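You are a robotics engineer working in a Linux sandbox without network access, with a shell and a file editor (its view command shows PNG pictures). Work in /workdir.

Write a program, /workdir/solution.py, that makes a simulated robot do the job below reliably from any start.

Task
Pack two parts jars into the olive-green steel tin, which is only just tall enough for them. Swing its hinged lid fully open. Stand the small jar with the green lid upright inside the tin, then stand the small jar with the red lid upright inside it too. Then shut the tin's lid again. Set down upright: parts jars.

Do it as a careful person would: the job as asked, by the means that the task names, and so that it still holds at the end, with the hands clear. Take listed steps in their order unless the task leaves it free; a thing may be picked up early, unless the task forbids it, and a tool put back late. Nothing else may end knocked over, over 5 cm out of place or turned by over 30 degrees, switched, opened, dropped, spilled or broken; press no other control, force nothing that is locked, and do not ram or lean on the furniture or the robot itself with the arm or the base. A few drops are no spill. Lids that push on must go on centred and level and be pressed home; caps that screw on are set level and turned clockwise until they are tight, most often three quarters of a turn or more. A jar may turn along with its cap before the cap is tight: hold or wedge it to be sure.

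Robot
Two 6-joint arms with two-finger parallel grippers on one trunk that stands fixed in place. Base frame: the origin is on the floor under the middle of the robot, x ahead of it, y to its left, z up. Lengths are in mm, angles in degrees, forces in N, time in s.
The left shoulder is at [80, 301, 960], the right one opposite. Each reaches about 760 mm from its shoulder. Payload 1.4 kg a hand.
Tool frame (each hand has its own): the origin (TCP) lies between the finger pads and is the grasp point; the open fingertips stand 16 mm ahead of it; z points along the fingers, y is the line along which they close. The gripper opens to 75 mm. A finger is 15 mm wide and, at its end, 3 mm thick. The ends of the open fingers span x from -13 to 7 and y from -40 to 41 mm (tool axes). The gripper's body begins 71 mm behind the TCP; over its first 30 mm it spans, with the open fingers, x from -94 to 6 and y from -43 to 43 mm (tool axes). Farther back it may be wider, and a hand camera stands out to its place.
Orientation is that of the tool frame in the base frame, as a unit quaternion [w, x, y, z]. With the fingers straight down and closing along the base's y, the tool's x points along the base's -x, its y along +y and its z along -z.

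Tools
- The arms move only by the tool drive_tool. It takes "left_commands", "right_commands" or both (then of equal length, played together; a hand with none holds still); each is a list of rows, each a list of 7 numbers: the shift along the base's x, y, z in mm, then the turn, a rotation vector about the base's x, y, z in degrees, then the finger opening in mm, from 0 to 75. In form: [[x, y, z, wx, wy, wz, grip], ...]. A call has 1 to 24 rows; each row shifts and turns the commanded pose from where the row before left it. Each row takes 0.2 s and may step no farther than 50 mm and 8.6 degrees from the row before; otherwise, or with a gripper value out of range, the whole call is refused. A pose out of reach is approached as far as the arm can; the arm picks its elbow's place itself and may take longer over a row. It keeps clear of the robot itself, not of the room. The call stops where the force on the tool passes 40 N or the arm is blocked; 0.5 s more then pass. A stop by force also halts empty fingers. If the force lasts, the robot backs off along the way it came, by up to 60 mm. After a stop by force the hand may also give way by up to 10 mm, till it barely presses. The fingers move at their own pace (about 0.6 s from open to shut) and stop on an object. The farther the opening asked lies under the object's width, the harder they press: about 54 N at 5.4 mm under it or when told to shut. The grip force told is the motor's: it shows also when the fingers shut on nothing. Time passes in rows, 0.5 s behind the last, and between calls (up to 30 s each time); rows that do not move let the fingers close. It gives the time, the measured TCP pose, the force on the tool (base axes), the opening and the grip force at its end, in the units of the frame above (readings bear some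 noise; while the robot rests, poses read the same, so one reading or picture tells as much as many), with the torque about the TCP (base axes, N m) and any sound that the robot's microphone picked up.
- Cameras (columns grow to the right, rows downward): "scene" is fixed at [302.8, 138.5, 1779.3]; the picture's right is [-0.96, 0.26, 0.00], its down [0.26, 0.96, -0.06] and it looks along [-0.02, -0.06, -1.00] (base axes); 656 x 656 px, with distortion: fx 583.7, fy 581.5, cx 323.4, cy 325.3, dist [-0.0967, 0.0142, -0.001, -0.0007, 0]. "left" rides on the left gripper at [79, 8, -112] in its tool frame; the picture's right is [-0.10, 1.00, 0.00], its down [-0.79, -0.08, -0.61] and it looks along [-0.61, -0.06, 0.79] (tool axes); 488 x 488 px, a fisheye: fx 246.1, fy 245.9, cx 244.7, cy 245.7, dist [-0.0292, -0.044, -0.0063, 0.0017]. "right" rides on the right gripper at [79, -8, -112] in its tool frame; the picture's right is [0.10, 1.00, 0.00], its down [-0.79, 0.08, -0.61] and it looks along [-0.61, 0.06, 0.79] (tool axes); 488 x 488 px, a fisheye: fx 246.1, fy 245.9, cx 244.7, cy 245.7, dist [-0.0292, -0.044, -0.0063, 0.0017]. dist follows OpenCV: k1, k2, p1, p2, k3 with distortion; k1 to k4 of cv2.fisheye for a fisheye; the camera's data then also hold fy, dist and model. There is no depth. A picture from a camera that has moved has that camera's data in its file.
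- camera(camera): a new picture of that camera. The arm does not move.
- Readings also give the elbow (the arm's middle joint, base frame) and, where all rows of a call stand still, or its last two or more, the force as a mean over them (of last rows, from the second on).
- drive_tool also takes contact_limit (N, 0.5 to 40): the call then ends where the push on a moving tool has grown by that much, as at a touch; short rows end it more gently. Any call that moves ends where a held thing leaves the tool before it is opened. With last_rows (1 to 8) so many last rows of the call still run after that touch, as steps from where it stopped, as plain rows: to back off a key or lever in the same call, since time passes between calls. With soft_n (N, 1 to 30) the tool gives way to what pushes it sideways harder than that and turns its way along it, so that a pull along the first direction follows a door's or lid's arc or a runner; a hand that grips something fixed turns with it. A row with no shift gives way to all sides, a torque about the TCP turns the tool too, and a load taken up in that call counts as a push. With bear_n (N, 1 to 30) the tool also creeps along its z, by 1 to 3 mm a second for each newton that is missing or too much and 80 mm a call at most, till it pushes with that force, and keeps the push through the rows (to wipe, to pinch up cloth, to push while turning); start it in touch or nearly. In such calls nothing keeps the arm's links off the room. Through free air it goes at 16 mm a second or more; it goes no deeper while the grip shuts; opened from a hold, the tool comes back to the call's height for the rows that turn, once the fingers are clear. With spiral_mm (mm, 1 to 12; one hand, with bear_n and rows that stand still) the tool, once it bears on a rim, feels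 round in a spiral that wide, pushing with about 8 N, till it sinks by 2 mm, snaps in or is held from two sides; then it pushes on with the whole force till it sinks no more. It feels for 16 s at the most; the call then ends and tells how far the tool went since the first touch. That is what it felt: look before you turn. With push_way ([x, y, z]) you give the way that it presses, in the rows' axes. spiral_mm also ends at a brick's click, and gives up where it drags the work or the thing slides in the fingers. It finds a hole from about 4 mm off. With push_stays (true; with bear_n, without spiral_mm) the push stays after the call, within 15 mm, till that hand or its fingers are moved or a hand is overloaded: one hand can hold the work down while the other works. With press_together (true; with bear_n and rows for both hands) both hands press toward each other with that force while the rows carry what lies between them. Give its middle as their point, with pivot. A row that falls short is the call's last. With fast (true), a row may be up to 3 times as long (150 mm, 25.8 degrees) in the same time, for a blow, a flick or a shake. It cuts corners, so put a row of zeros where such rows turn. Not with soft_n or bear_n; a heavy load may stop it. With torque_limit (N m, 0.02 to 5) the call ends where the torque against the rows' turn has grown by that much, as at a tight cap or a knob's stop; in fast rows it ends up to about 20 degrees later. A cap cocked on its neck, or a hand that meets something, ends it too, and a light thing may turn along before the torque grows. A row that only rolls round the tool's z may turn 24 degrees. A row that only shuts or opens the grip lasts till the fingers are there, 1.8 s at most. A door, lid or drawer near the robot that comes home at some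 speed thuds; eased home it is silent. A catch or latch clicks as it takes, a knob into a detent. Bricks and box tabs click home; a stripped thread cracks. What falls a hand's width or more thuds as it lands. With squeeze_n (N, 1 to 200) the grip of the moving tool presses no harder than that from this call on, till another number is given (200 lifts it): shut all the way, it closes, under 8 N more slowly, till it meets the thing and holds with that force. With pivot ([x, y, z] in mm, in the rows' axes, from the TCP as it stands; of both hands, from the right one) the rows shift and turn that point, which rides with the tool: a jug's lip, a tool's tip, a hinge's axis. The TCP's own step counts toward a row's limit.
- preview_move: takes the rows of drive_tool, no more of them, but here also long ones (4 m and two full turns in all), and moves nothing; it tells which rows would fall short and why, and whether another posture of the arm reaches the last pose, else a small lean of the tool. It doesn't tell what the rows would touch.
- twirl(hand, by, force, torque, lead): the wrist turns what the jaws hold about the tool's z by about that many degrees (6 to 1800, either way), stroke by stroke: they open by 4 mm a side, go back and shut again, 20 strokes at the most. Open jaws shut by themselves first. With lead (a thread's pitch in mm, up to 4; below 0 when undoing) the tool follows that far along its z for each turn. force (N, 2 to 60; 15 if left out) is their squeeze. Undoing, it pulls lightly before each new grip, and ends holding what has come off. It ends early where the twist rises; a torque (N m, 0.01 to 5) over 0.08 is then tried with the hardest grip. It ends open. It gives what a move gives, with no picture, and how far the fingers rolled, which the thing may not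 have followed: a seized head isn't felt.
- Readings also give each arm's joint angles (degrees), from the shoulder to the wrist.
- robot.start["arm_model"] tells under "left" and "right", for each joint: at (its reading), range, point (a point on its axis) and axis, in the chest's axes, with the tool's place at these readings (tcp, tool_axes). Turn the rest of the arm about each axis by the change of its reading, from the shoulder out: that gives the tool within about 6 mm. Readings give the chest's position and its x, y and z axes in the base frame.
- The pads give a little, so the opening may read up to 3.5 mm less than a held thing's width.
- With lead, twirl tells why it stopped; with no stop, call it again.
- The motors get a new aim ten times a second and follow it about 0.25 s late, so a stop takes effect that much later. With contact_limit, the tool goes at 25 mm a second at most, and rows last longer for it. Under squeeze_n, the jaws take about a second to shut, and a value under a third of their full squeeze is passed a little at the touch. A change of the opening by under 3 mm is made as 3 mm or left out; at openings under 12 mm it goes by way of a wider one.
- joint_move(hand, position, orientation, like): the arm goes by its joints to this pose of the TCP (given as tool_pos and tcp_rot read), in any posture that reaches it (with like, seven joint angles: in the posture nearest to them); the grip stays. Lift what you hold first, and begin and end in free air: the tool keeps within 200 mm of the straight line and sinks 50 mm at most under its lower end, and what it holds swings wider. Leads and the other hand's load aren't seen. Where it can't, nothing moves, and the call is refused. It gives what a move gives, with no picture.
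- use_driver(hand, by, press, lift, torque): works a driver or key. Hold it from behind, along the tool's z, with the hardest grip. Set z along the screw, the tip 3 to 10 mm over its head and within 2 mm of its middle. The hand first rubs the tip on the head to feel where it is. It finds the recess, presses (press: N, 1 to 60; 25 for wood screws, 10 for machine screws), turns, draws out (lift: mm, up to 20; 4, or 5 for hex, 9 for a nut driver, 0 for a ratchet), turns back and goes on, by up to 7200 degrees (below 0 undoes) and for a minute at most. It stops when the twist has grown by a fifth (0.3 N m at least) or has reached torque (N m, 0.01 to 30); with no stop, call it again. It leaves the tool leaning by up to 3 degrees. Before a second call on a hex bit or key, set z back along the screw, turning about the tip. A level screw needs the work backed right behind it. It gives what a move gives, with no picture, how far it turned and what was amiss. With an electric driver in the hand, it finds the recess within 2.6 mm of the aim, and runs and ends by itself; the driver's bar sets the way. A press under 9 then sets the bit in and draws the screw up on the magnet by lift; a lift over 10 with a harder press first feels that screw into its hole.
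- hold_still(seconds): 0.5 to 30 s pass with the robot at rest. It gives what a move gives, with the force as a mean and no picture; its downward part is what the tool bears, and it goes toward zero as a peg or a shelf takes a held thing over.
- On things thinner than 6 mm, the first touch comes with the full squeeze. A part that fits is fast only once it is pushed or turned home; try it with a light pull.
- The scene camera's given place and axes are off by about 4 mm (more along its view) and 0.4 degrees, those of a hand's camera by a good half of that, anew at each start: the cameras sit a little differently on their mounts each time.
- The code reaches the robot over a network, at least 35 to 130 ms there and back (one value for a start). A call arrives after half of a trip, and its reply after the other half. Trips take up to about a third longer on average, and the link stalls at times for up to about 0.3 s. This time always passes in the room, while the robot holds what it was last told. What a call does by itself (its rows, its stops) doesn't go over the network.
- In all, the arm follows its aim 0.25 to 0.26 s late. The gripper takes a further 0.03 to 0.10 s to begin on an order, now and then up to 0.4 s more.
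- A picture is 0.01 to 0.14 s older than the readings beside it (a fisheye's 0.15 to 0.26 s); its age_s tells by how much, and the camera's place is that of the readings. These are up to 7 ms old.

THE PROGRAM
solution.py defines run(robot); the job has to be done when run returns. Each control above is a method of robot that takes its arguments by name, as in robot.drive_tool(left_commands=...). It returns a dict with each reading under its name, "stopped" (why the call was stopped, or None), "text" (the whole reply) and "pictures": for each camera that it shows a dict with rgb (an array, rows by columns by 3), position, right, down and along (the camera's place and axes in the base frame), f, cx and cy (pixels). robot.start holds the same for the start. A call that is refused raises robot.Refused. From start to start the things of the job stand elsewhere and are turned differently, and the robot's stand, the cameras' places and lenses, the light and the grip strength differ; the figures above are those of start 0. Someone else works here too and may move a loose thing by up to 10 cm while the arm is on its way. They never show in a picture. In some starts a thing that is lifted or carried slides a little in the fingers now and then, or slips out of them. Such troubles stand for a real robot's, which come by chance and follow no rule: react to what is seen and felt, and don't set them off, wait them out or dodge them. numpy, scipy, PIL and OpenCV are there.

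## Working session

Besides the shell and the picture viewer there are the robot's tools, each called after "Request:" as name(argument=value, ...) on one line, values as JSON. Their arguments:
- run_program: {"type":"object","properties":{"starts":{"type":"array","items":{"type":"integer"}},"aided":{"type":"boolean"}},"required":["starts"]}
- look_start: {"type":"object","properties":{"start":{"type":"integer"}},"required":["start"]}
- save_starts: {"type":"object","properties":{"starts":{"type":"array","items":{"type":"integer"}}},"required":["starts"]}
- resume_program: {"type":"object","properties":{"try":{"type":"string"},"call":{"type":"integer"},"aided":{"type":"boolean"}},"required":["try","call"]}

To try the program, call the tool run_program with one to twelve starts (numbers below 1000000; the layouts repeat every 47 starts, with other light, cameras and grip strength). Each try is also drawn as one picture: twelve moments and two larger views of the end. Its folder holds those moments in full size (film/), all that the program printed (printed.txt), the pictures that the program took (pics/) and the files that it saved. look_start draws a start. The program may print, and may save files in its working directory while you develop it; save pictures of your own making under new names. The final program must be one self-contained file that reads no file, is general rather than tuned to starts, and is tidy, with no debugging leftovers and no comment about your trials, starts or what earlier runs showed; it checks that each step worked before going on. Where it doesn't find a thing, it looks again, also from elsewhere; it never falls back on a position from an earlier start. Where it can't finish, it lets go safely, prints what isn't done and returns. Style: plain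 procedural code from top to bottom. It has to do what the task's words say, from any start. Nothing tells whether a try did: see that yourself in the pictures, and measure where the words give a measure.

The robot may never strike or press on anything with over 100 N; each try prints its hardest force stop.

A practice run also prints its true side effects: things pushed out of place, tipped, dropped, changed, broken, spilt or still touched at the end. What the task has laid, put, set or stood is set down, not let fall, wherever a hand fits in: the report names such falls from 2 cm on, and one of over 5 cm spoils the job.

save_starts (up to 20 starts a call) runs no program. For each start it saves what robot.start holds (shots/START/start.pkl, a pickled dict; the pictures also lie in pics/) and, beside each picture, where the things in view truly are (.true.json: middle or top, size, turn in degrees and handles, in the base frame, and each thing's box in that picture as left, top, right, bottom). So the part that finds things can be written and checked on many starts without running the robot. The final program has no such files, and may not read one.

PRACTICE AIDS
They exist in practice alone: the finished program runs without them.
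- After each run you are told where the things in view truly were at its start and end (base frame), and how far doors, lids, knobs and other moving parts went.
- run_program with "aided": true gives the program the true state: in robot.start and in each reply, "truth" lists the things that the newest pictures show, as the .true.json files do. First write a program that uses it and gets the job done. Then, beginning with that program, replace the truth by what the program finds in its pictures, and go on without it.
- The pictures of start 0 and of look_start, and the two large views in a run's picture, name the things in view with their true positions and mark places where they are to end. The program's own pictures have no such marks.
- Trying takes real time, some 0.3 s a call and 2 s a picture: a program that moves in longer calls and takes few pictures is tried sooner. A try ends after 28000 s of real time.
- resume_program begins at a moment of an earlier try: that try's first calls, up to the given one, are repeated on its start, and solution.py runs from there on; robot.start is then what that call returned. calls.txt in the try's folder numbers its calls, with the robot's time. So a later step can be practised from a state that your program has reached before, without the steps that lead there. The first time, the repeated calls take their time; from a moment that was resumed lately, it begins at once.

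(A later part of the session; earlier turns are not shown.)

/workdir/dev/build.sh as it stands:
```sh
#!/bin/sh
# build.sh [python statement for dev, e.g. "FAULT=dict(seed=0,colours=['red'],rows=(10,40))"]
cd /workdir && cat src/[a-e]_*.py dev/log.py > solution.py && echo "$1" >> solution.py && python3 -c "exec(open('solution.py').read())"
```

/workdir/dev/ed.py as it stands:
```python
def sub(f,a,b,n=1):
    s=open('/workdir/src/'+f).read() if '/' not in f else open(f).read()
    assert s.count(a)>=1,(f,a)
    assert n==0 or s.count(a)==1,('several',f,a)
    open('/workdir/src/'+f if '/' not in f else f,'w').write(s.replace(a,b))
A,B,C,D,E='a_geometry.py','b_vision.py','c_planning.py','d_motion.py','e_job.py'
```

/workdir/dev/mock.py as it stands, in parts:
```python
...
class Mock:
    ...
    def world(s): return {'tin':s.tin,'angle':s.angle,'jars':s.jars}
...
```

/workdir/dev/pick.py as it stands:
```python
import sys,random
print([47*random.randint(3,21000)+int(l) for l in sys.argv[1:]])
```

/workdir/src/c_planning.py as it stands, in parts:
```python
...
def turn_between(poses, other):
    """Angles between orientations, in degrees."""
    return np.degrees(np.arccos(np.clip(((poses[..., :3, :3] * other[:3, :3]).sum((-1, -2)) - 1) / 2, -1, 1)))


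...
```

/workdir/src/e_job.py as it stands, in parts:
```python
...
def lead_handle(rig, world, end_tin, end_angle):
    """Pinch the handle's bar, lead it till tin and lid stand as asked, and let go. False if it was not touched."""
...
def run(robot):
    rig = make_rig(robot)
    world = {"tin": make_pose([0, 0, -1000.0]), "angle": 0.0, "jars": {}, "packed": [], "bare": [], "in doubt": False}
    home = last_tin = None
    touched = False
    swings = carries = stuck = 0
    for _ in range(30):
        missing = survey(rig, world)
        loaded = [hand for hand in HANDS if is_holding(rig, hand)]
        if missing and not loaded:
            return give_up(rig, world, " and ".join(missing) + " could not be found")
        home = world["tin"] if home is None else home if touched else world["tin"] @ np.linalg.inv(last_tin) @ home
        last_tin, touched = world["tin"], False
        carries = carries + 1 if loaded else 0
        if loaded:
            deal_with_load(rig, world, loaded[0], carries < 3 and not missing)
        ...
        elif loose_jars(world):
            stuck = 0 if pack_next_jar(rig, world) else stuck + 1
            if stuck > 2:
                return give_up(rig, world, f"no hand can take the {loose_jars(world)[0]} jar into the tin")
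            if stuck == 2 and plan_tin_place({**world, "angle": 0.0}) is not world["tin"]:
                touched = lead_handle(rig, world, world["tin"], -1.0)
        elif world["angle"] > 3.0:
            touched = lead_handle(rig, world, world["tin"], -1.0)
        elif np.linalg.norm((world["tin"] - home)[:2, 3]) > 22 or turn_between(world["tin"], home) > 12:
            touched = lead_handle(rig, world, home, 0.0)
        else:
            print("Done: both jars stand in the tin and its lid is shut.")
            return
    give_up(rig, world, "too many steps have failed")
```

```bash
cd /workdir && cat src/b_vision.py
```

```text
# ---------------------------------------------------------------- pictures

def project(view, points):
    """Pixel places of base-frame points; points behind the camera land far outside the picture."""
    local = (points - view["position"]) @ view["axes"]
    k = view["dist"]
    if view["model"] == "fisheye":
        off_axis = np.hypot(local[..., 0], local[..., 1]) + 1e-9
        angle = np.arctan2(off_axis, local[..., 2])
        a2 = np.minimum(angle, 1.25) ** 2
        scale = angle * (1 + a2 * (k[0] + a2 * (k[1] + a2 * (k[2] + a2 * k[3])))) / off_axis
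        u, v = local[..., 0] * scale, local[..., 1] * scale
    else:
        depth = np.maximum(local[..., 2], 1.0)
        x, y = local[..., 0] / depth, local[..., 1] / depth
        r2 = np.minimum(x * x + y * y, 1.5)
        scale = 1 + r2 * (k[0] + r2 * (k[1] + r2 * k[4]))
        u = x * scale + 2 * k[2] * x * y + k[3] * (r2 + 2 * x * x)
        v = y * scale + k[2] * (r2 + 2 * y * y) + 2 * k[3] * x * y
    return np.clip(np.stack([view["f"] * u + view["cx"], view["fy"] * v + view["cy"]], -1), -5000, 5000)


def sample(image, pixels):
    flat = pixels.reshape(-1, 2).astype(np.float32)
    padded = np.zeros((-(-max(len(flat), 1) // 1000) * 1000, 2), np.float32)
    padded[:len(flat)] = flat
    values = cv2.remap(image, padded.reshape(-1, 1000, 2), None, cv2.INTER_LINEAR, borderMode=cv2.BORDER_CONSTANT)
    return values.reshape(-1)[:len(flat)].reshape(pixels.shape[:-1])


def masked(view, centres, radii):
    """The view with the parts that these balls cover marked as unseen."""
    seen = view["seen"].copy()
    distances = np.linalg.norm(centres - view["position"], axis=1)
    for pixel, distance, radius in zip(project(view, centres), distances, radii):
        if distance > radius + 25:
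            size = view["f"] * radius / distance * 1.15 + 5
            cv2.circle(seen, (int(pixel[0]), int(pixel[1])), int(size), 0.0, -1)
    return {**view, "seen": seen}


def make_view(picture, correction=np.eye(4)):
    """A picture with its camera, its colour maps, and a mask of what can be seen in it."""
    view = {key: picture[key] for key in ("f", "cx", "cy")}
    view["fy"] = picture.get("fy", picture["f"])
    view["model"] = picture.get("model", "radial")
    view["dist"] = np.append(np.asarray(picture.get("dist", []), float), np.zeros(5))
    view["position"] = apply(correction, [picture["position"]])[0]
    left, _, right = np.linalg.svd(np.array([picture["right"], picture["down"], picture["along"]], float).T)
    view["axes"] = correction[:3, :3] @ left @ right
    rgb = cv2.GaussianBlur(np.asarray(picture["rgb"], np.float32), (0, 0), 0.8)
    rows, columns = np.indices(rgb.shape[:2])
    view["seen"] = np.ones(rgb.shape[:2], np.float32)
    if view["model"] == "fisheye":
        view["seen"][np.hypot(columns - view["cx"], rows - view["cy"]) > 0.48 * rgb.shape[0]] = 0.0

    view["blown out"] = cv2.morphologyEx((rgb.min(2) > 246).astype(np.float32), cv2.MORPH_OPEN, np.ones((9, 9)))

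    # Most of the room is grey, which gives the white balance.
    total = rgb.sum(2) + 1.0
    usable = (view["seen"] > 0) & (total > 60) & (rgb.max(2) < 245)
    shares = (rgb / total[..., None])[usable]
    shares = shares[shares[:, 1] < np.quantile(shares[:, 1], 0.2) + 0.014]
    rgb = rgb / (3 * np.median(shares, 0)).astype(np.float32)
    red, green, blue = rgb[..., 0], rgb[..., 1], rgb[..., 2]
    view["light"] = rgb.sum(2) + 25.0
    view["green"] = np.maximum(np.minimum(green - red - 1.5 * np.maximum(red - blue, 0), 2 * (green - blue)), 0)
    view["red"] = np.maximum(red - np.maximum(green, blue) - np.maximum(green - blue, 0), 0)
    view["blue"] = np.maximum(blue - np.maximum(red, green), 0)
    vivid = np.maximum((green - red) / view["light"] - 0.09, (red - blue) / view["light"] - 0.15)
    view["olive"] = np.maximum(2 * green - red - blue, 0) * np.clip(1 - vivid / 0.04, 0, 1)
    view["olive share"] = np.minimum(view["olive"] / view["light"] / 0.07, 1.0).astype(np.float32)
    view["white"] = rgb.min(2)
    for colour in ("green", "red", "blue", "white"):
        view[colour + " share"] = np.log1p(view[colour] / 12).astype(np.float32) / 2
    return view


def ray_meets_box(eye, points, box, half):
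    start, way = into(box, eye), (points - eye) @ box[:3, :3] + 1e-9
    near, far = (-half - start) / way, (half - start) / way
    enter, leave = np.minimum(near, far).max(-1), np.maximum(near, far).min(-1)
    return (enter < leave) & (leave > 0), enter


def metal_outline(eye, tin, angle):
    """Both edges of the handle's bar and posts and of the hinge's rod, where they stand before the paint."""
    lid = lid_frame(tin, angle)
    on_bar = [BAR + [x, 0, 0] for x in np.linspace(6 - BAR_HALF, BAR_HALF - 6, 8)]
    on_rod = [ROD + [x, 0, 0] for x in np.linspace(4 - ROD_HALF, ROD_HALF - 4, 16)]
    on_posts = [BAR + [x, 0, z] for x in (-BAR_HALF, BAR_HALF) for z in (-15, -11, -7)]
    centres = apply(lid, on_bar + on_rod + on_posts)
    radii = np.repeat([BAR_RADIUS, ROD_RADIUS, BAR_RADIUS], [len(on_bar), len(on_rod), len(on_posts)])[:, None]
    along = np.array([lid[:3, 0]] * len(on_bar + on_rod) + [lid[:3, 2]] * len(on_posts))
    across = np.cross(along, unit(centres - eye))
    shown = np.linalg.norm(across, axis=1) > 0.4
    parts = []
    for side in (unit(across), -unit(across)):
        edges = centres + radii * side
        backed = np.any([ray_meets_box(eye, edges + 4 * side, *box)[0] for box in tin_boxes(tin, angle)], 0)
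        hits = [ray_meets_box(eye, edges, *box) for box in tin_boxes(tin, angle)]
        hidden = np.any([hit & (at < 1 - 2 / np.linalg.norm(edges - eye, axis=1)) for hit, at in hits], 0)
        parts.append(np.hstack([edges, -side, along, np.ones((len(side), 1))])[shown & backed & ~hidden])
    return np.vstack(parts)


def tin_outline(eye, tin, angle):
    """Points on the tin's outline as seen from the eye: place, outward way, way along, and 1 on the lid."""
    boxes = tin_boxes(tin, angle)
    parts = []
    for index, (box, half) in enumerate(boxes):
        local = into(box, eye)
        for along in range(3):
            a, b = (along + 1) % 3, (along + 2) % 3
            for sign_a in (-1, 1):
                for sign_b in (-1, 1):
                    if (sign_a * local[a] > half[a]) == (sign_b * local[b] > half[b]):
                        continue
                    count = max(1, int(half[along] / 2.5))
                    points = np.zeros((count, 3))
                    points[:, along] = ((np.arange(count) + 0.5) / count * 2 - 1) * max(half[along] - 3, 0)
                    points[:, a], points[:, b] = sign_a * half[a], sign_b * half[b]
                    points = apply(box, points)
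                    other, other_half = boxes[1 - index]
                    points = points[~ray_meets_box(eye, points, other, other_half + 0.3)[0]]
                    outward = sign_a * box[:3, a] + sign_b * box[:3, b]
                    parts.append(np.hstack([points, np.tile([*outward, *box[:3, along], index], (len(points), 1))]))
    parts = np.vstack(parts)
    parts = parts[~ray_meets_box(eye, parts[:, :3], lid_frame(tin, angle) @ make_pose(ROD), np.array([ROD_HALF + 2, 4, 4]))[0]]
    parts = np.vstack([parts, metal_outline(eye, tin, angle)])
    return parts[:, :3], parts[:, 3:6], parts[:, 6:9], parts[:, 9]


def jar_outline(eye, jar, _=0.0):
    """The same for a jar, with 0 on its lid and 1 on its white body. A lid's top mirrors when seen at a slant."""
    local = into(jar, eye)
    away = np.hypot(local[0], local[1]) + 1e-9
    rise = np.degrees(np.arctan2(local[2], away))
    around = np.linspace(0, 2 * np.pi, 60, endpoint=False)
    sides = np.arctan2(local[1], local[0]) + np.array([-1, 1]) * np.arccos(min(CAP_RADIUS / away, 1.0))
    ring, sides = (np.stack([np.cos(a), np.sin(a), 0 * a], 1) for a in (around, sides))
    near = ring @ local > CAP_RADIUS
    upper = ring[near] if rise < 4 else ring[~near] if rise > 24 else []
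    lower = ring[near] if local[2] > -JAR_HEIGHT else ring[~near]
    count = 9 * np.cos(np.radians(rise)) ** 4
    parts = [(*r * CAP_RADIUS, *r + UP, *np.cross(UP, r), 0) for r in upper]
    parts += [(*r * CAP_RADIUS - CAP_HEIGHT * UP, *r / 2 - UP, *np.cross(UP, r), 0) for r in ring[near]]
    parts += [(*r * CAP_RADIUS - depth * UP, *r, *UP, 0) for r in sides for depth in np.linspace(3, 8, int(count / 2))]
    parts += [(*r * JAR_RADIUS - depth * UP, *r, *UP, 1) for r in sides for depth in np.linspace(20, 54, int(count * 1.6))]
    parts += [(*r * JAR_RADIUS - JAR_HEIGHT * UP, *r / 2 - UP, *np.cross(UP, r), 1) for r in lower]
    parts = np.array(parts)
    parts = parts[np.linalg.norm(np.cross(parts[:, 6:9], unit(parts[:, :3] - local)), axis=1) > 0.45]
    rot = jar[:3, :3]
    return apply(jar, parts[:, :3]), parts[:, 3:6] @ rot.T, parts[:, 6:9] @ rot.T, parts[:, 9]


def cap_outline(eye, jar, _=0.0):
    outline = jar_outline(eye, jar)
    return [values[outline[3] == 0] for values in outline]


def body_outline(eye, jar, _=0.0):
    points, outward, along, on_body = jar_outline(eye, jar)
    return [values[on_body == 1] for values in (points, outward, along, 1 - on_body)]


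def outline_pixels(view, points, outward, along):
    pixels = project(view, points)
    tangent = unit(project(view, points + along) - pixels)
    normal = np.stack([-tangent[:, 1], tangent[:, 0]], 1)
    normal *= np.sign(((project(view, points + outward) - pixels) * normal).sum(1))[:, None]
    return pixels, normal


def search_bench(view, colour, outline, guess, span, yaws, angles=(0.0,)):
    """The best match of an outline over places around the guess: its score, pose and lid angle."""
    pixel_size = np.linalg.norm(guess[:3, 3] - view["position"]) / view["f"]
    step = max(span / 8, 3.0)
    reach = max(step / pixel_size, 2.5)
    image = cv2.GaussianBlur(view[colour + " share"], (0, 0), reach / 2)
    ticks = np.arange(-span, span + 0.1, step)
    shifts = np.array([(x, y, 0.0) for x in ticks for y in ticks])
    best = (-1.0, guess, angles[0])
    for angle in angles:
        for yaw in yaws:
            pose = make_pose(guess[:3, 3], turn_about(UP, yaw) @ guess[:3, :3])
            points, outward, along, _ = (part[::2] for part in outline(view["position"], pose, angle))
            normal = outline_pixels(view, points, outward, along)[1] * reach
            pixels = project(view, points + shifts[:, None])
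            seen = sample(view["seen"], pixels)
            contrast = (sample(image, pixels - normal) - sample(image, pixels + normal)) * seen
            scores = contrast.sum(1) / np.maximum(seen.sum(1), 0.6 * len(points))
            if scores.max() > best[0]:
                best = (scores.max(), shifted(pose, shifts[scores.argmax()]), angle)
    return best


def fit_outline(view, colour, outline, pose, angle, loose, reaches=(12, 9, 6, 4, 3, 3), axes=np.eye(3)):
    """Pull an outline onto the colour's edges.

    loose tells how far the shift (3) and the turn (3) in the given axes, and the lid's angle, may stray from the guess.
    Returns the pose, the angle, the share of the seen outline that lies on an edge, and the share seen.
    """
    loose = np.maximum(np.asarray(loose, float), 1e-3)
    moved = np.zeros(7)
    matched = seen_share = 0.0
    for reach in reaches:
        points, outward, along, on_lid = outline(view["position"], pose, angle)
        pixels, normal = outline_pixels(view, points, outward, along)
        offsets = np.arange(-reach - 1.5, reach + 1.6, 0.5)
        lines = pixels[:, None] + offsets[:, None] * normal[:, None]
        seen = sample(view["seen"], lines[:, len(offsets) // 2 - 6:len(offsets) // 2 + 7]).min(1) > 0.5
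        seen_share = seen.mean()
        if seen.sum() < 12:
            return pose, angle, 0.0, seen_share
        coloured = (on_lid == 0) | (colour == "olive")
        share, strength = (np.where(coloured[:, None], sample(view[colour + kind], lines), sample(view["white" + kind], lines))
                           for kind in (" share", ""))
        drop = (share[:, :-6] - share[:, 6:]) * (sample(view["seen"], lines[:, 3:-3]) > 0.5)
        places = offsets[3:-3]
        peak = (drop * (1 - 0.4 * (places / reach) ** 2)).argmax(1)
        found = seen & (drop[np.arange(len(peak)), peak] > 0.3 * max(np.quantile(drop.max(1)[seen], 0.7), 0.15))
        slope = np.maximum(strength[:, 2:-4] - strength[:, 4:-2], 0) ** 2 * (np.abs(places - places[peak][:, None]) <= 2.0)
        error = (slope * places).sum(1) / (slope.sum(1) + 1e-9)
        found &= slope.sum(1) > 0

        hinge = lid_frame(pose, angle)
        motions = [np.tile(axis, (len(points), 1)) for axis in axes.T]
        motions += [np.cross(np.radians(axis), points - pose[:3, 3]) for axis in axes.T]
        motions += [np.cross(-np.radians(hinge[:3, 0]), points - hinge[:3, 3]) * on_lid[:, None]]
        effect = np.stack([((project(view, points + 0.1 * m) - pixels) * normal).sum(1) * 10 for m in motions], 1)
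        change = np.zeros(7)
        for width in (reach, reach / 2, reach / 3, reach / 4):
            weight = found / (1 + ((error - effect @ change) / max(width, 0.7)) ** 2) ** 2 / 4.0
            change = np.linalg.solve((effect.T * weight) @ effect + np.diag(loose ** -2),
                                     (effect.T * weight) @ error - moved / loose ** 2)
        moved += change
        pose = make_pose(pose[:3, 3] + axes @ change[:3], turn(axes @ change[3:6]) @ pose[:3, :3])
        angle += change[6]
        matched = (found & coloured & (np.abs(error - effect @ change) < 1.5)).sum() / max((seen & coloured).sum(), 12)
    return pose, angle, matched, seen_share



# ---------------------------------------------------------------- finding things

CELL = 2.5
HAND_SIGHT = 660.0          # farther off, things are too small in a hand's camera
WORK_AREA = np.stack(np.meshgrid(np.arange(120, 900, CELL), np.arange(-560, 560, CELL), indexing="ij"), -1)


def from_above(view, image, height):
    """A picture redrawn over the work area, for what lies at this height."""
    points = np.dstack([WORK_AREA, np.full(WORK_AREA.shape[:2], height)])
    redrawn = cv2.remap(image.astype(np.float32), project(view, points).astype(np.float32), None, cv2.INTER_LINEAR)
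    return redrawn * (np.linalg.norm(points - view["position"], axis=-1) < HAND_SIGHT) if view["from hand"] else redrawn


def ring_mean(image, inner, outer):
    reach = int(outer / CELL)
    distance = np.hypot(*np.mgrid[-reach:reach + 1, -reach:reach + 1]) * CELL
    kernel = ((distance >= inner) & (distance <= outer)).astype(np.float32)
    return cv2.filter2D(image, -1, kernel / kernel.sum(), borderType=cv2.BORDER_CONSTANT)


def peaks_of(scores, count, apart):
    scores = scores.copy()
    for _ in range(count):
        cell = np.unravel_index(scores.argmax(), scores.shape)
        yield WORK_AREA[cell], scores[cell]
        scores[np.linalg.norm(WORK_AREA - WORK_AREA[cell], axis=-1) < apart] = -1.0


def handle_evidence(view, tin, angle):
    """How clearly the bare metal bar shows before the paint, from 0 to 1."""
    lid = lid_frame(tin, angle)
    centres = apply(lid, [BAR + [x, 0, 0] for x in np.linspace(-16, 16, 9)])
    across = unit(np.cross(lid[:3, 0], centres - view["position"]))
    pixels = project(view, centres + np.array([-10, -2, 0, 2, 10.0])[:, None, None] * across)
    paint = sample(view["olive share"], pixels)
    shown = sample(view["seen"], pixels).min(0)
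    return float(np.mean(shown * (1 - paint[1:4].min(0) / (paint[[0, 4]].min(0) + 0.02)).clip(0, 1)))


def slack_of(view):
    """How far a level thing on the bench may seem shifted and turned, as the camera's pose is not exact."""
    return [20, 20, 12, 3, 3, 6] if view["from hand"] else [15, 15, 3, 0.3, 0.3, 6]


def match_tin(view, tin, angle):
    """The outline fitted near a guess: how well it fits (0 if it does not), the tin's pose, and its lid's angle."""
    tin = search_bench(view, "olive", tin_outline, tin, 9, (-6, -3, 0, 3, 6), (angle,))[1]
    tin, fitted, matched, seen = fit_outline(view, "olive", tin_outline, tin, angle,
                                             slack_of(view) + [8 if angle else 2], (6, 4, 3, 3))
    score = matched + 0.3 * (handle_evidence(view, tin, fitted) if angle == 0 else 0.5)
    return score * (matched > 0.72 and seen > 0.6), make_pose([*tin[:2, 3], BENCH], turn_about(UP, yaw_of(tin))), fitted


def find_tin(view, angles, last=None):
    """The tin's pose and its lid's angle, wherever it stands in the work area, or None."""
    view = {**view, "seen": view["seen"] * (1 - view["blown out"])}
    fits = [(0.0, None, None)] if last is None else [match_tin(view, last, angles[0])]
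    paint = from_above(view, view["olive share"] * view["seen"], BENCH + 55)
    for place, cover in peaks_of(ring_mean(paint, 0, 55) - 0.7 * ring_mean(paint, 125, 145), 3, 60):
        for angle in angles:
            if cover < 0.12 or max(fit[0] for fit in fits) > 1.05:
                break
            for first_yaw in range(0, 360, 90):
                yaws = range(first_yaw, first_yaw + 90, 10)
                guess = search_bench(view, "olive", tin_outline, make_pose([*place, BENCH]), 48, yaws, (angle,))[1]
                fits.append(match_tin(view, guess, angle))
    score, tin, angle = max(fits, key=lambda fit: fit[0])
    if score == 0:
        return None
    if last is not None and abs(angle) < 3 and handle_evidence(view, tin, angle) < 0.25:
        # Where its handle does not show, the shut tin looks alike from both sides.
        tin = tin @ HALF_TURN if tin[:3, 0] @ last[:3, 0] < -0.8 else tin
    return tin, angle


def locate_tin(view, tin, angles, angle_slack, either_way=False):
    """The tin's pose and its lid's angle as a hand's camera shows them near the expected pose, or None."""
    guesses = [(tin, angles[0])]
    for guess in [tin, tin @ HALF_TURN] if either_way else [tin]:
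        guesses += [search_bench(view, "olive", tin_outline, guess, 30, yaws, angles)[1:] for yaws in ((-8, -5), (-2, 0, 2), (5, 8))]
    fits = [fit_outline(view, "olive", tin_outline, *guess, slack_of(view) + [angle_slack]) for guess in guesses]
    pose, angle, matched, seen = max(fits, key=lambda fit: fit[2] + either_way * 0.2 * handle_evidence(view, *fit[:2]))
    LOG('locate_tin', matched, seen, (pose - tin)[:3, 3], turn_vector(pose[:3, :3] @ tin[:3, :3].T), angle)
    return (pose, angle) if matched > 0.68 and seen > 0.3 else None


def find_standing_jar(view, colour):
    """The pose of the standing jar with this lid, wherever it is in the work area, or None."""
    strength = from_above(view, view[colour + " share"], BENCH + JAR_HEIGHT - 2)
    seen = from_above(view, view["seen"], BENCH + JAR_HEIGHT - 2)
    inside, around = ring_mean(strength, 0, 18), ring_mean(strength, 29, 35)
    spread = np.sqrt(np.maximum(ring_mean(strength ** 2, 0, 18) - inside ** 2, 0))
    spread += np.abs(ring_mean(strength, 0, 7) - inside) / 2
    scores = (inside - around - 2 * spread) / (inside + 0.1) * (ring_mean(seen, 0, 18) > 0.5)
    glare = np.clip((ring_mean(from_above(view, view["light"], BENCH + JAR_HEIGHT - 2), 0, 18) - 500) / 150, 0, 1)
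    best = (1.4, None)
    for place, score in peaks_of(scores * (1 + 0.4 * glare), 3, 40):
        jar, _, matched, shown = fit_outline(view, colour, cap_outline, make_pose([*place, BENCH + JAR_HEIGHT]), 0.0,
                                             slack_of(view)[:5] + [0, 0], (5, 3, 3))
        LOG('find_jar', colour, place, score, matched, shown) if DEV_FIND else None
        if shown > 0.6 and score + matched > best[0]:
            best = (score + matched, make_pose([*jar[:2, 3], BENCH + JAR_HEIGHT]))
    return best[1]


def find_lying_jar(view, colour):
    """The pose of the jar with this lid where it has fallen on its side, or None."""
    strength = from_above(view, view[colour + " share"] * view["seen"], BENCH + 1.7 * JAR_RADIUS)
    slack = slack_of(view)[:5] + [20, 0]
    best = (1.77, None)
    for place, _ in peaks_of(ring_mean(strength, 0, 12) - ring_mean(strength, 29, 35), 5, 40):
        for yaw in range(0, 360, 45):
            jar = lying_jar(place - 24 * turn_about(UP, yaw)[:2, 0], yaw)
            jar = search_bench(view, colour, cap_outline, jar, 15, (-15, 0, 15))[1]
            jar, _, matched, shown = fit_outline(view, colour, jar_outline, jar, 0.0, slack, (6, 4, 3, 3))
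            if matched > 0.77 and shown > 0.8:
                matched += fit_outline(view, "white", body_outline, jar, 0.0, [1.0] * 7, (3,))[2]
                LOG('find_lying', colour, jar[:3, 3], yaw, matched, shown) if DEV_FIND else None
                if matched > best[0]:
                    best = (matched, lying_jar(middle_of(jar)[:2], np.degrees(np.arctan2(jar[1, 2], jar[0, 2]))))
    return best[1]


def find_jar(view, colour):
    jar = find_standing_jar(view, colour)
    return find_lying_jar(view, colour) if jar is None and colour != "blue" else jar


def locate_jar(view, colour, jar, span, slack=(15, 15, 10, 2, 2, 8), axes=np.eye(3), outline=jar_outline):
    """A jar's pose as a hand's camera shows it near the expected one, or None."""
    guesses = [jar] + [search_bench(view, colour, cap_outline, shifted(jar, rise * UP), span, (0,))[1] for rise in (0, -8, 8)]
    fits = [fit_outline(view, colour, outline, guess, 0.0, [*slack, 0], axes=axes) for guess in guesses]
    pose, _, matched, seen = max(fits, key=lambda fit: fit[2] - 0.002 * np.linalg.norm((fit[0] - jar)[:3, 3]))
    LOG('locate_jar', colour, matched, seen, (pose - jar)[:3, 3], turn_vector(pose[:3, :3] @ jar[:3, :3].T))
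    return pose if matched > 0.66 and seen > 0.4 else None
```

```bash
cd /workdir && cat src/c_planning.py
```

```text
# ---------------------------------------------------------------- planning
# A world is a dict: "tin" (its pose), "angle" (of its lid), "jars" (colour: pose, of those not in a hand),
# "packed" (the colours that have been stood in the tin) and "bare" (places on the bench free of clutter).

FINGERS_DOWN = np.diag([-1.0, 1.0, -1.0])
JOINT_LIMITS = np.array([125.0, 88.0, 175.0, 88.0, 88.0, 118.0])
LEAST_ELBOW = 39.0          # stretched farther than this, the soft arm sways
CHEST = (make_pose([49, 0, 876]), np.array([119.0, 432.0, 22.0]), False)
COLUMNS = {hand: [(make_pose(ARM_BASE[side]), np.array([70.0, 0.0, 40.0 if side == hand else 270.0]), True) for side in HANDS]
           for hand in HANDS}   # what a hand has to keep from: its own arm's foot, and the other, parked arm
CLUTTER_TOP = 822.0
BAR_IN_HAND = np.array([-2.0, 0.0, 5.0])
JAR_IN_HAND = np.array([-4.0, 0.0, 0.0])
GRIP_DEPTH = 9.0            # a jar is held this far under its top, so that the pads lie on its body
BAR_OPENING = 24.0
JAR_OPENING = 74.0
NARROW_OPENING = 58.0
RELEASE_OPENING = 55.0
HOVER = 45.0
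LIFT = 25.0
OVER_RIM = 80.0
NO_WAY = 9.0                # the cost of a later step for which no way has been found
FAILED_POSES = {hand: [] for hand in HANDS}   # poses at which a step has failed are shunned from then on


def tool_pose(hand, joints):
    swing, shoulder, bend, wrist, side, roll = np.moveaxis(np.asarray(joints, float), -1, 0)
    base = turn_about(UP, swing)
    upper, fore, link = (base @ turn_about([0, 1, 0], a) for a in (shoulder, shoulder + bend, shoulder + bend + wrist))
    rot = link @ turn_about([-1, 0, 0], side) @ turn_about(UP, roll)
    place = base @ [20.0, 0, 0] + upper @ [0, 0, 264.0] + fore @ [-60.0, 0, 245.0] + link @ [0, 0, 74.0]
    return make_pose(ARM_BASE[hand] + place + rot @ [44.0, 0, 166.3], rot)


def joint_room(hand, poses):
    """How far poses lie inside what the arm can do, in degrees."""
    joints = solve_arm(hand, poses)[0] - JOINT_ERROR[hand]
    return np.minimum((JOINT_LIMITS - np.abs(joints)).min(-1), joints[..., 2] - LEAST_ELBOW)


def obstacles_in(world, without=None, hollow=False, handle=True):
    """Boxes and cylinders as (pose, half sizes, round)."""
    tin = world["tin"]
    body, lid = tin_boxes(tin, world["angle"])
    things = [CHEST, (*lid, False)]
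    if hollow:
        things += [(body[0] @ make_pose([s * 74, 0, 0]), np.array([1.0, 55, 31]), False) for s in (-1, 1)]
        things += [(body[0] @ make_pose([0, s * 54, 0]), np.array([75, 1.0, 31]), False) for s in (-1, 1)]
    else:
        things.append((*body, False))
    hinge = lid_frame(tin, world["angle"])
    if handle:
        things.append((hinge @ make_pose(BAR - [0, 0, 9]), np.array([BAR_HALF + 3, 3, 12]), False))
    else:
        things += [(hinge @ make_pose(BAR + [s * BAR_HALF, 0, -12]), np.array([3.0, 3, 8]), True) for s in (-1, 1)]
    for colour, jar in world["jars"].items():
        if colour != without:
            things.append((jar @ make_pose([0, 0, -JAR_HEIGHT / 2]), np.array([JAR_RADIUS, 0, JAR_HEIGHT / 2]), True))
    return things


def gaps(centres, radii, obstacles):
    """The least gap between each set of balls and the obstacles."""
    flat = centres.reshape(-1, 3).astype(np.float32).T.copy()
    least = np.full(flat.shape[1], 999.0, np.float32)
    for pose, half, is_round in obstacles:
        x, y, z = np.abs(pose[:3, :3].T.astype(np.float32) @ (flat - pose[:3, 3:].astype(np.float32)))
        x, y = (np.hypot(x, y) - half[0], y * 0 - 999) if is_round else (x - half[0], y - half[1])
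        z = z - half[2]
        outside = np.sqrt(np.maximum(x, 0) ** 2 + np.maximum(y, 0) ** 2 + np.maximum(z, 0) ** 2)
        least = np.minimum(least, outside + np.minimum(np.maximum(np.maximum(x, y), z), 0))
    return (least.reshape(centres.shape[:-1]) - radii).min(-1)


def gap_to_columns(hand, centres, radii):
    """The least gap between the arms' columns and this hand, whose body's balls are given."""
    return gaps(centres[..., :-ARM_BALLS, :], radii[:-ARM_BALLS], COLUMNS[hand])


def jar_balls(jar):
    """Balls that fill a jar."""
    ring = [(15 * np.cos(a), 15 * np.sin(a), z) for a in np.radians(range(0, 360, 45)) for z in (-7, -29, -51)]
    return apply(jar, ring), np.full(len(ring), 9.0)


def shortfall(value, good, least):
    """No cost above the good value, a cost of 1 at the least value allowed, and forbidden below it."""
    return np.where(value < least, np.inf, (np.maximum(good - value, 0) / (good - least)) ** 2)


def pose_cost(hand, poses, opening, obstacles, good_gap, least_gap, least_room):
    """What speaks against each pose: joints near their ends, narrow gaps, parts down among the clutter, past failures."""
    cost = shortfall(joint_room(hand, poses), 16.0, least_room)
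    for failed in FAILED_POSES[hand]:
        cost += 0.6 * np.maximum(1 - turn_between(poses, failed) / 30, 0) * (np.linalg.norm((poses - failed)[..., :3, 3], axis=-1) < 40)
    possible = np.isfinite(cost)
    if possible.any():
        centres, radii = body_balls(hand, poses[possible], opening)
        from_tips = np.linalg.norm(centres[0] - poses[possible][0, :3, 3], axis=1)
        radii = radii + 0.035 * np.minimum(from_tips, 250.0)
        heights = centres[..., 2] - radii
        cost[possible] += shortfall(gaps(centres, radii, obstacles), good_gap, least_gap)
        cost[possible] += shortfall(gap_to_columns(hand, centres, radii), 32.0, 8.0)
        cost[possible] += shortfall(heights.min(-1) - BENCH, 8.0, 2.0)
        cost[possible] += 0.7 * shortfall(heights[:, from_tips > 65].min(-1), CLUTTER_TOP, BENCH + 4)
    return cost


def backed_off(poses, distance):
    return shifted(poses, -distance * poses[..., :3, 2])


def turn_between(poses, other):
    """Angles between orientations, in degrees."""
    return np.degrees(np.arccos(np.clip(((poses[..., :3, :3] * other[:3, :3]).sum((-1, -2)) - 1) / 2, -1, 1)))


def handle_poses(tin, angle, flip, leans, tilts):
    """Pinches across the handle's bar: leaning about the bar, and tilted along it."""
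    rot = tin[:3, :3] @ turn_about([-1, 0, 0], leans) @ turn_about(UP, flip) @ turn_about([0, -1, 0], tilts) @ FINGERS_DOWN
    return make_pose(apply(lid_frame(tin, angle), [BAR])[0] - rot @ BAR_IN_HAND, rot)


def tin_between(tin, end_tin, share):
    rot = turn(share * turn_vector(end_tin[:3, :3] @ tin[:3, :3].T)) @ tin[:3, :3]
    return make_pose(tin[:3, 3] + share * (end_tin - tin)[:3, 3], rot)


def plan_lead(world, end_tin, end_angle, hands=HANDS, near=None, least_room=5.0):
    """The best way to lead the handle till tin and lid stand as asked: cost, hand, and the tool's poses.

    The round bar can roll between the pads, so the tool need not turn as far as the lid does.
    """
    leans, tilts = np.meshgrid(np.arange(-50, 91, 5.0), np.arange(-30, 61, 5.0), indexing="ij")
    extent = abs(end_angle - world["angle"]) + turn_between(end_tin, world["tin"]) + np.linalg.norm(end_tin - world["tin"]) / 2
    shares = np.linspace(0, 1, max(2, int(extent / 10 + 1.5)))
    angles = world["angle"] + shares * (end_angle - world["angle"])
    moves = [(a, b) for a in range(-3, 4) for b in (-1, 0, 1)]
    best = (np.inf, None, None)
    for hand in hands:
        for flip in (0.0, 180.0):
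            sources, total = [], None
            for index, (share, angle) in enumerate(zip(shares, angles)):
                tin = tin_between(world["tin"], end_tin, share)
                poses = handle_poses(tin, angle, flip, leans, tilts)
                obstacles = obstacles_in({**world, "tin": tin, "angle": angle}, handle=False)
                if index == 0:
                    total = np.zeros(leans.shape) if near is None else (turn_between(poses, near) / 20) ** 2
                    total[total > 9] = np.inf
                else:
                    padded = np.pad(total, 3, constant_values=np.inf)
                    rolled = angle - angles[index - 1]
                    options = np.array([padded[3 - a:3 - a + len(total), 3 - b:3 - b + total.shape[1]]
                                        + 0.0004 * (5 * a - 0.5 * rolled) ** 2 + 0.015 * b * b for a, b in moves])
                    total = options.min(0)
                    sources.append(options.argmin(0))
                total[np.abs(leans - angle) > 95] = np.inf
                live = np.isfinite(total)
                if not live.any():
                    break
                total[live] += 3 / len(angles) * pose_cost(hand, poses[live], 6.0, obstacles, 6.0, 1.5, least_room)
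                total += (tilts / 45) ** 2 / len(angles)
                if index in (0, len(angles) - 1):
                    total += 0.5 * ((leans - angle + 10) / 70) ** 2
                    for distance, least_gap in ((0.0, 0.5), (14.0, 0.5), (30.0, 2.0)):
                        live = np.isfinite(total)
                        total[live] += 0.5 * pose_cost(hand, backed_off(poses[live], distance), BAR_OPENING,
                                                       obstacles, 6.0, least_gap, least_room - 1)
            if total.min() < best[0]:
                cells = [np.unravel_index(total.argmin(), total.shape)]
                for source in sources[::-1]:
                    cells.append(tuple(np.subtract(cells[-1], moves[source[cells[-1]]])))
                cells.reverse()
                fine = np.linspace(0, 1, 2 * len(shares) - 1)
                way = [np.interp(fine, shares, values) for values in (angles, [leans[c] for c in cells], [tilts[c] for c in cells])]
                poses = [handle_poses(tin_between(world["tin"], end_tin, share), angle, flip, lean, tilt)
                         for share, angle, lean, tilt in zip(fine, *way)]
                best = (total.min(), hand, np.array(poses))
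    return best


def holds_at(tilts, depth, ahead):
    """Tool poses in a jar's frame, with the pads along its sides and its axis this far ahead of their middle."""
    rot = turn_about([0, -1, 0], tilts) @ FINGERS_DOWN
    return make_pose([0, 0, -depth] - rot @ (JAR_IN_HAND + [0, 0, ahead]), rot)


GRIP_TILTS = np.arange(-45, 66, 5.0)
STANDING_HOLDS = holds_at(GRIP_TILTS, GRIP_DEPTH, 0.0)
LYING_HOLDS = np.concatenate([holds_at(np.arange(-135, 136, 5.0), GRIP_DEPTH, 0.0),
                              holds_at(np.arange(-150, 151, 10.0), JAR_HEIGHT / 2, 6.0)])
SPINS = make_pose(np.zeros(3), turn_about(UP, np.arange(-180, 180, 10.0)))


def summed_cost(hand, stages, obstacles, good_gap, least_gap, least_room):
    """The cost of passing through several (poses, opening), worked out only where it is still possible."""
    total = np.zeros(stages[0][0].shape[:-2])
    for poses, _ in stages:
        total[joint_room(hand, poses) < least_room] = np.inf
    for poses, opening in stages:
        live = np.isfinite(total)
        total[live] += pose_cost(hand, poses[live], opening, obstacles, good_gap, least_gap, least_room) * 2 / len(stages)
    return total


def pick_manner(world, colour):
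    """How wide the fingers open for a jar, how high it is lifted, and the good and the least gap around the hand."""
    jar = world["jars"][colour]
    if is_inside(world, jar):
        return NARROW_OPENING, OVER_RIM, 9.0, 0.0
    return (JAR_OPENING, LIFT, 14.0, 2.0) if is_upright(jar) else (NARROW_OPENING, LIFT, 12.0, 0.0)


def pick_cost(world, colour, hand, grips, least_room):
    opening, lift, good_gap, least_gap = pick_manner(world, colour)
    stages = [(backed_off(grips, d), opening) for d in (0.0, HOVER / 2, HOVER)]
    stages.append((shifted(grips, lift * UP), 2 * JAR_RADIUS))
    return summed_cost(hand, stages, obstacles_in(world, without=colour, hollow=lift == OVER_RIM), good_gap, least_gap, least_room)


def place_cost(world, colour, hand, grips, least_room):
    stages = [(shifted(grips, height * UP), RELEASE_OPENING) for height in (0.0, OVER_RIM, OVER_RIM / 3)]
    return summed_cost(hand, stages, obstacles_in(world, without=colour, hollow=True), 9.0, 0.0, least_room)


def is_inside(world, jar):
    middle = into(world["tin"], middle_of(jar))
    return abs(middle[0]) < TIN_HALF[0] - 10 and abs(middle[1]) < TIN_HALF[1] - 10


def is_upright(jar):
    return jar[2, 2] > 0.9


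def stands_in_tin(world, jar):
    return is_upright(jar) and is_inside(world, jar)


def slots_in(world, colour, sides=(-1, 1)):
    """Free poses for a jar in the tin, toward the given ends of it, and what speaks against each."""
    others = [into(world["tin"], middle_of(jar)) for name, jar in world["jars"].items() if name != colour and is_inside(world, jar)]
    across = (20, 26, 32, 38, 44) if others else (26, 32, 38, 44)
    slots = np.array([(side * x, y, 2.0 + JAR_HEIGHT) for side in sides for x in across for y in range(-24, 25, 8)])
    gap = (TIN_HALF[:2] - 2.0 - JAR_RADIUS - np.abs(slots[:, :2])).min(1)
    for other in others:
        gap = np.minimum(gap, np.linalg.norm((slots - other)[:, :2], axis=1) - 2 * JAR_RADIUS)
    cost = shortfall(gap, 15.0, 5.0) + (0.0 if others else ((44 - np.abs(slots[:, 0])) / 18) ** 2)
    return world["tin"] @ make_pose(slots[np.isfinite(cost)]), cost[np.isfinite(cost)]


def spots_on_bench(world, colour, places, lying_yaws=None):
    """The same on the bench, near places that are known to be bare: standing, or lying at the given yaws."""
    offsets = np.array([(0, 0), (18, 0), (-18, 0), (0, 18), (0, -18)])
    middles = [place + offset for place in places for offset in offsets]
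    spots = make_pose([(*middle, BENCH + JAR_HEIGHT) for middle in middles])
    if lying_yaws is not None:
        spots = np.array([lying_jar(middle, yaw) for yaw in lying_yaws for middle in middles])
    cost = shortfall(gaps(*jar_balls(spots), obstacles_in(world, without=colour)), 40.0, 12.0)
    cost += np.resize(offsets.any(1) * 0.2, len(spots))
    return spots[np.isfinite(cost)], cost[np.isfinite(cost)]


def plan_transfer(world, colour, slots, slot_costs, least_room=5.0):
    """The best way to stand a jar at one of the slots: cost, hand, the grip, the slot, and the grip there."""
    best = (np.inf, None, None, None, None)
    jar = world["jars"][colour]
    holds = STANDING_HOLDS if is_upright(jar) else LYING_HOLDS
    grips = jar @ SPINS @ holds[:, None]
    awkward = (GRIP_TILTS[:, None] - 15) / 60 if is_upright(jar) else 2 * grips[..., 2, 1]
    for hand in HANDS:
        picks = pick_cost(world, colour, hand, grips, least_room) + awkward ** 2
        for hold in np.argsort(picks.min(1)):
            if picks[hold].min() >= best[0] or not len(slots):
                break
            releases = slots[:, None] @ SPINS @ holds[hold]
            costs = place_cost(world, colour, hand, releases, least_room) + slot_costs[:, None] + picks[hold].min()
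            if costs.min() < best[0]:
                slot, spin = np.unravel_index(costs.argmin(), costs.shape)
                best = (costs.min(), hand, grips[hold, picks[hold].argmin()], slots[slot], releases[slot, spin])
    return best


def with_tin(world, tin):
    """The world with the tin, and what is in it, moved to this pose."""
    change = tin @ np.linalg.inv(world["tin"])
    return {**world, "tin": tin, "jars": {name: change @ jar if is_inside(world, jar) else jar for name, jar in world["jars"].items()}}


def with_jar(world, colour, jar):
    return {**world, "jars": {**world["jars"], colour: jar}}


def loose_jars(world):
    return [colour for colour in ("green", "red") if colour not in world["packed"]]


def plan_packing(world, least_room=5.0):
    """The cost of packing all loose jars into the open tin, and the transfer of the first of them."""
    world = world if world["angle"] > 85 else {**world, "angle": LID_OPEN - 3.0}
    colour, *later = loose_jars(world)
    best = (np.inf, None)
    for sides in ([(-1,), (1,)] if later else [(-1, 1)]):
        transfer = plan_transfer(world, colour, *slots_in(world, colour, sides), least_room)
        cost = transfer[0]
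        if later and cost < best[0]:
            after = with_jar(world, colour, transfer[3])
            cost += min(plan_transfer(after, later[0], *slots_in(after, later[0]), least_room)[0], NO_WAY)
        if cost < best[0]:
            best = (cost, transfer)
    return best


def plan_relay(world, colour):
    """The cost and the transfer of a jar to a spot on the bench from which it can be packed, or where at least it stands."""
    best = (np.inf, None)
    for place in world["bare"]:
        transfer = plan_transfer(world, colour, *spots_on_bench(world, colour, [place]), 2.5)
        if transfer[0] < best[0]:
            later = plan_packing(with_jar(world, colour, transfer[3]))[0]
            later = later if is_upright(world["jars"][colour]) else min(later, NO_WAY) / 3
            best = min(best, (transfer[0] + later, transfer), key=lambda plan: plan[0])
    return best


def plan_turning(world, colour):
    """The same for a fallen jar that first has to be laid elsewhere, so that it can be stood up from there."""
    best = (np.inf, None)
    for place in world["bare"]:
        for yaw in range(0, 360, 45):
            transfer = plan_transfer(world, colour, *spots_on_bench(world, colour, [place], [yaw]), 2.5)
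            if transfer[0] + 2.0 < best[0]:
                later = plan_relay(with_jar(world, colour, transfer[3]), colour)[0]
                best = min(best, (transfer[0] + later, transfer), key=lambda plan: plan[0])
    return best


def plan_release(world, hand, carried, slots, slot_costs, near=None):
    """The tool's pose at which to stand a carried jar at one of the slots, close to the near pose, or None.

    Where the arm cannot hold the jar quite upright, it may lean by what the jar settles by itself.
    """
    foot = make_pose([0, 0, -JAR_HEIGHT])
    spins = make_pose(np.zeros(3), turn_about(UP, np.arange(-180, 180, 5.0)))
    best = (np.inf, None)
    for lean in [(0, 0), (4, 0), (-4, 0), (0, 4), (0, -4), (3, 3), (3, -3), (-3, 3), (-3, -3)]:
        penalty = 0.6 * any(lean)
        if len(slots) == 0 or best[0] < 2.0:
            break
        leaning = foot @ make_pose(1.5 * any(lean) * UP, turn([*lean, 0])) @ np.linalg.inv(foot)
        poses = slots[:, None] @ leaning @ spins @ np.linalg.inv(carried)
        costs = np.tile(slot_costs[:, None] + penalty, len(spins))
        if near is not None:
            costs += (turn_between(poses, near) / 30) ** 2 + (np.linalg.norm((poses - near)[..., :2, 3], axis=-1) / 25) ** 2
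        live = costs < best[0]
        costs[live] += place_cost(world, None, hand, poses[live], least_room=2.5)
        if costs.min() < best[0]:
            best = (costs.min(), poses[np.unravel_index(costs.argmin(), costs.shape)])
    LOG('release', best[0])
    return best[1]


def job_cost(world, limit=np.inf):
    """What speaks against doing the whole job with the tin about where it stands. Opening drags it a little."""
    total = 0.0
    for drag, yaw in ((0, 0), (9, 4), (9, -4)):
        near = with_tin(world, world["tin"] @ make_pose([0, drag, 0], turn_about(UP, yaw)))
        cost = plan_lead(near, near["tin"], LID_OPEN)[0]
        cost += plan_packing(near)[0] if cost < limit else np.inf
        if not drag and cost >= limit:
            return np.inf
        total += min(cost, NO_WAY) / 3 if drag else cost / 3
    return total


def plan_tin_place(world):
    """Where the shut tin should stand so that everything is within reach; it is left alone if that will do."""
    best = (job_cost(world), world["tin"])
    shifts = [(0.0, 0.0)] + [(d * np.cos(a), d * np.sin(a)) for d in (20, 40) for a in np.radians(range(0, 360, 45))]
    places = [(2.0 + 0.5 * (np.hypot(x, y) / 40) ** 2 + 0.6 * (yaw / 40) ** 2,
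               make_pose(world["tin"][:3, 3] + [x, y, 0], turn_about(UP, yaw) @ world["tin"][:3, :3]))
              for x, y in shifts for yaw in range(-90, 91, 15) if x or y or yaw]
    standing = [jar for jar in world["jars"].values() if not is_inside(world, jar)]
    for cost, tin in sorted(places, key=lambda place: place[0]):
        if cost + 1.5 > best[0]:
            break
        swept = [(*tin_boxes(tin_between(world["tin"], tin, share), 0.0)[0], False) for share in (0.3, 0.6, 1.0)]
        now = [(*tin_boxes(world["tin"], 0.0)[0], False)]
        if any(gaps(*jar_balls(jar), swept) < min(10.0, gaps(*jar_balls(jar), now)) for jar in standing):
            continue
        cost += job_cost(with_tin(world, tin), best[0] - cost)
        if cost < best[0]:
            cost += 0.5 * plan_lead(world, tin, 0.0)[0]
            best = min(best, (cost, tin), key=lambda place: place[0])
    LOG('tin place', best[0])
    return best[1]
```

```bash
cd /workdir && ls runs | tail -8 && grep -h "locate_tin" runs/02[4-9]*/log.txt runs/03*/log.txt 2>/dev/null | awk '{ if ($4<0.36) print }' | head -60; ls runs/028* | head
```

```text
028_start68314
028_start711790
028_start732656
028_start78571
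029_start732656
030_start32
030_start732656
031_start68314
 366.1 locate_tin 0.96 0.28 [-3.5 0.5 0.7] [ 1.2 -0.9 -0.6] 99.25
 141.4 locate_tin 0.83 0.27 [-7.3 0.2 -0.1] [-0.4 -0.8 -1. ] 100.52
 147.8 locate_tin 0.98 0.33 [5. 0.7 3.1] [ 0.3 0.2 -0.4] 98.87
 117.2 locate_tin 0.86 0.32 [ 7. -0.3 -0.9] [-0.1 -0. -1. ] 99.26
  85.3 locate_tin 0.98 0.32 [6.4 3.5 2.3] [-0.5 0.2 -0.2] 100.21
 227.8 locate_tin 0.98 0.34 [-4.4 -1.4 1.6] [-0.7 0.7 0.2] 100.35
  82.1 locate_tin 0.94 0.27 [ 3.4 -1.8 2.9] [-0.6 0.8 -0.5] 96.27
runs/028_start177934:
calls.txt
film
film.png
log.txt
pics
printed.txt
snap001.pkl
snap002.pkl
snap003.pkl
```

```bash
cd /workdir && cp -r src src_v6 && python3 - <<'EOF'
exec(open('/workdir/dev/ed.py').read())
sub(B, "    return (pose, angle) if matched > 0.68 and seen > 0.3 else None", "    return (pose, angle) if matched > 0.68 and seen > (0.22 if matched > 0.85 else 0.3) else None")
sub(E, "    swings = carries = stuck = 0\n", "    swings = carries = stuck = 0\n    slack = 1.0\n")
sub(E, """        elif np.linalg.norm((world["tin"] - home)[:2, 3]) > 22 or turn_between(world["tin"], home) > 12:
            touched = lead_handle(rig, world, home, 0.0)
""", """        elif np.linalg.norm((world["tin"] - home)[:2, 3]) > 22 * slack or turn_between(world["tin"], home) > 12 * slack:
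            touched = lead_handle(rig, world, home, 0.0)
            slack = min(slack + 0.25, 2.0)
""")
EOF
dev/build.sh && timeout 500 python3 dev/mock.py "[1,2,7]" - none 2>&1 | tail -8; python3 dev/pick.py 3 5 6 7 9 16
```

```text
1 1 ok  t202 cpu38 p4 g2   
2 2 ok  t225 cpu66 p4 g2   
7 7 ok  t203 cpu34 p4 g2   
[355558, 750689, 923039, 349076, 921021, 537978]
```

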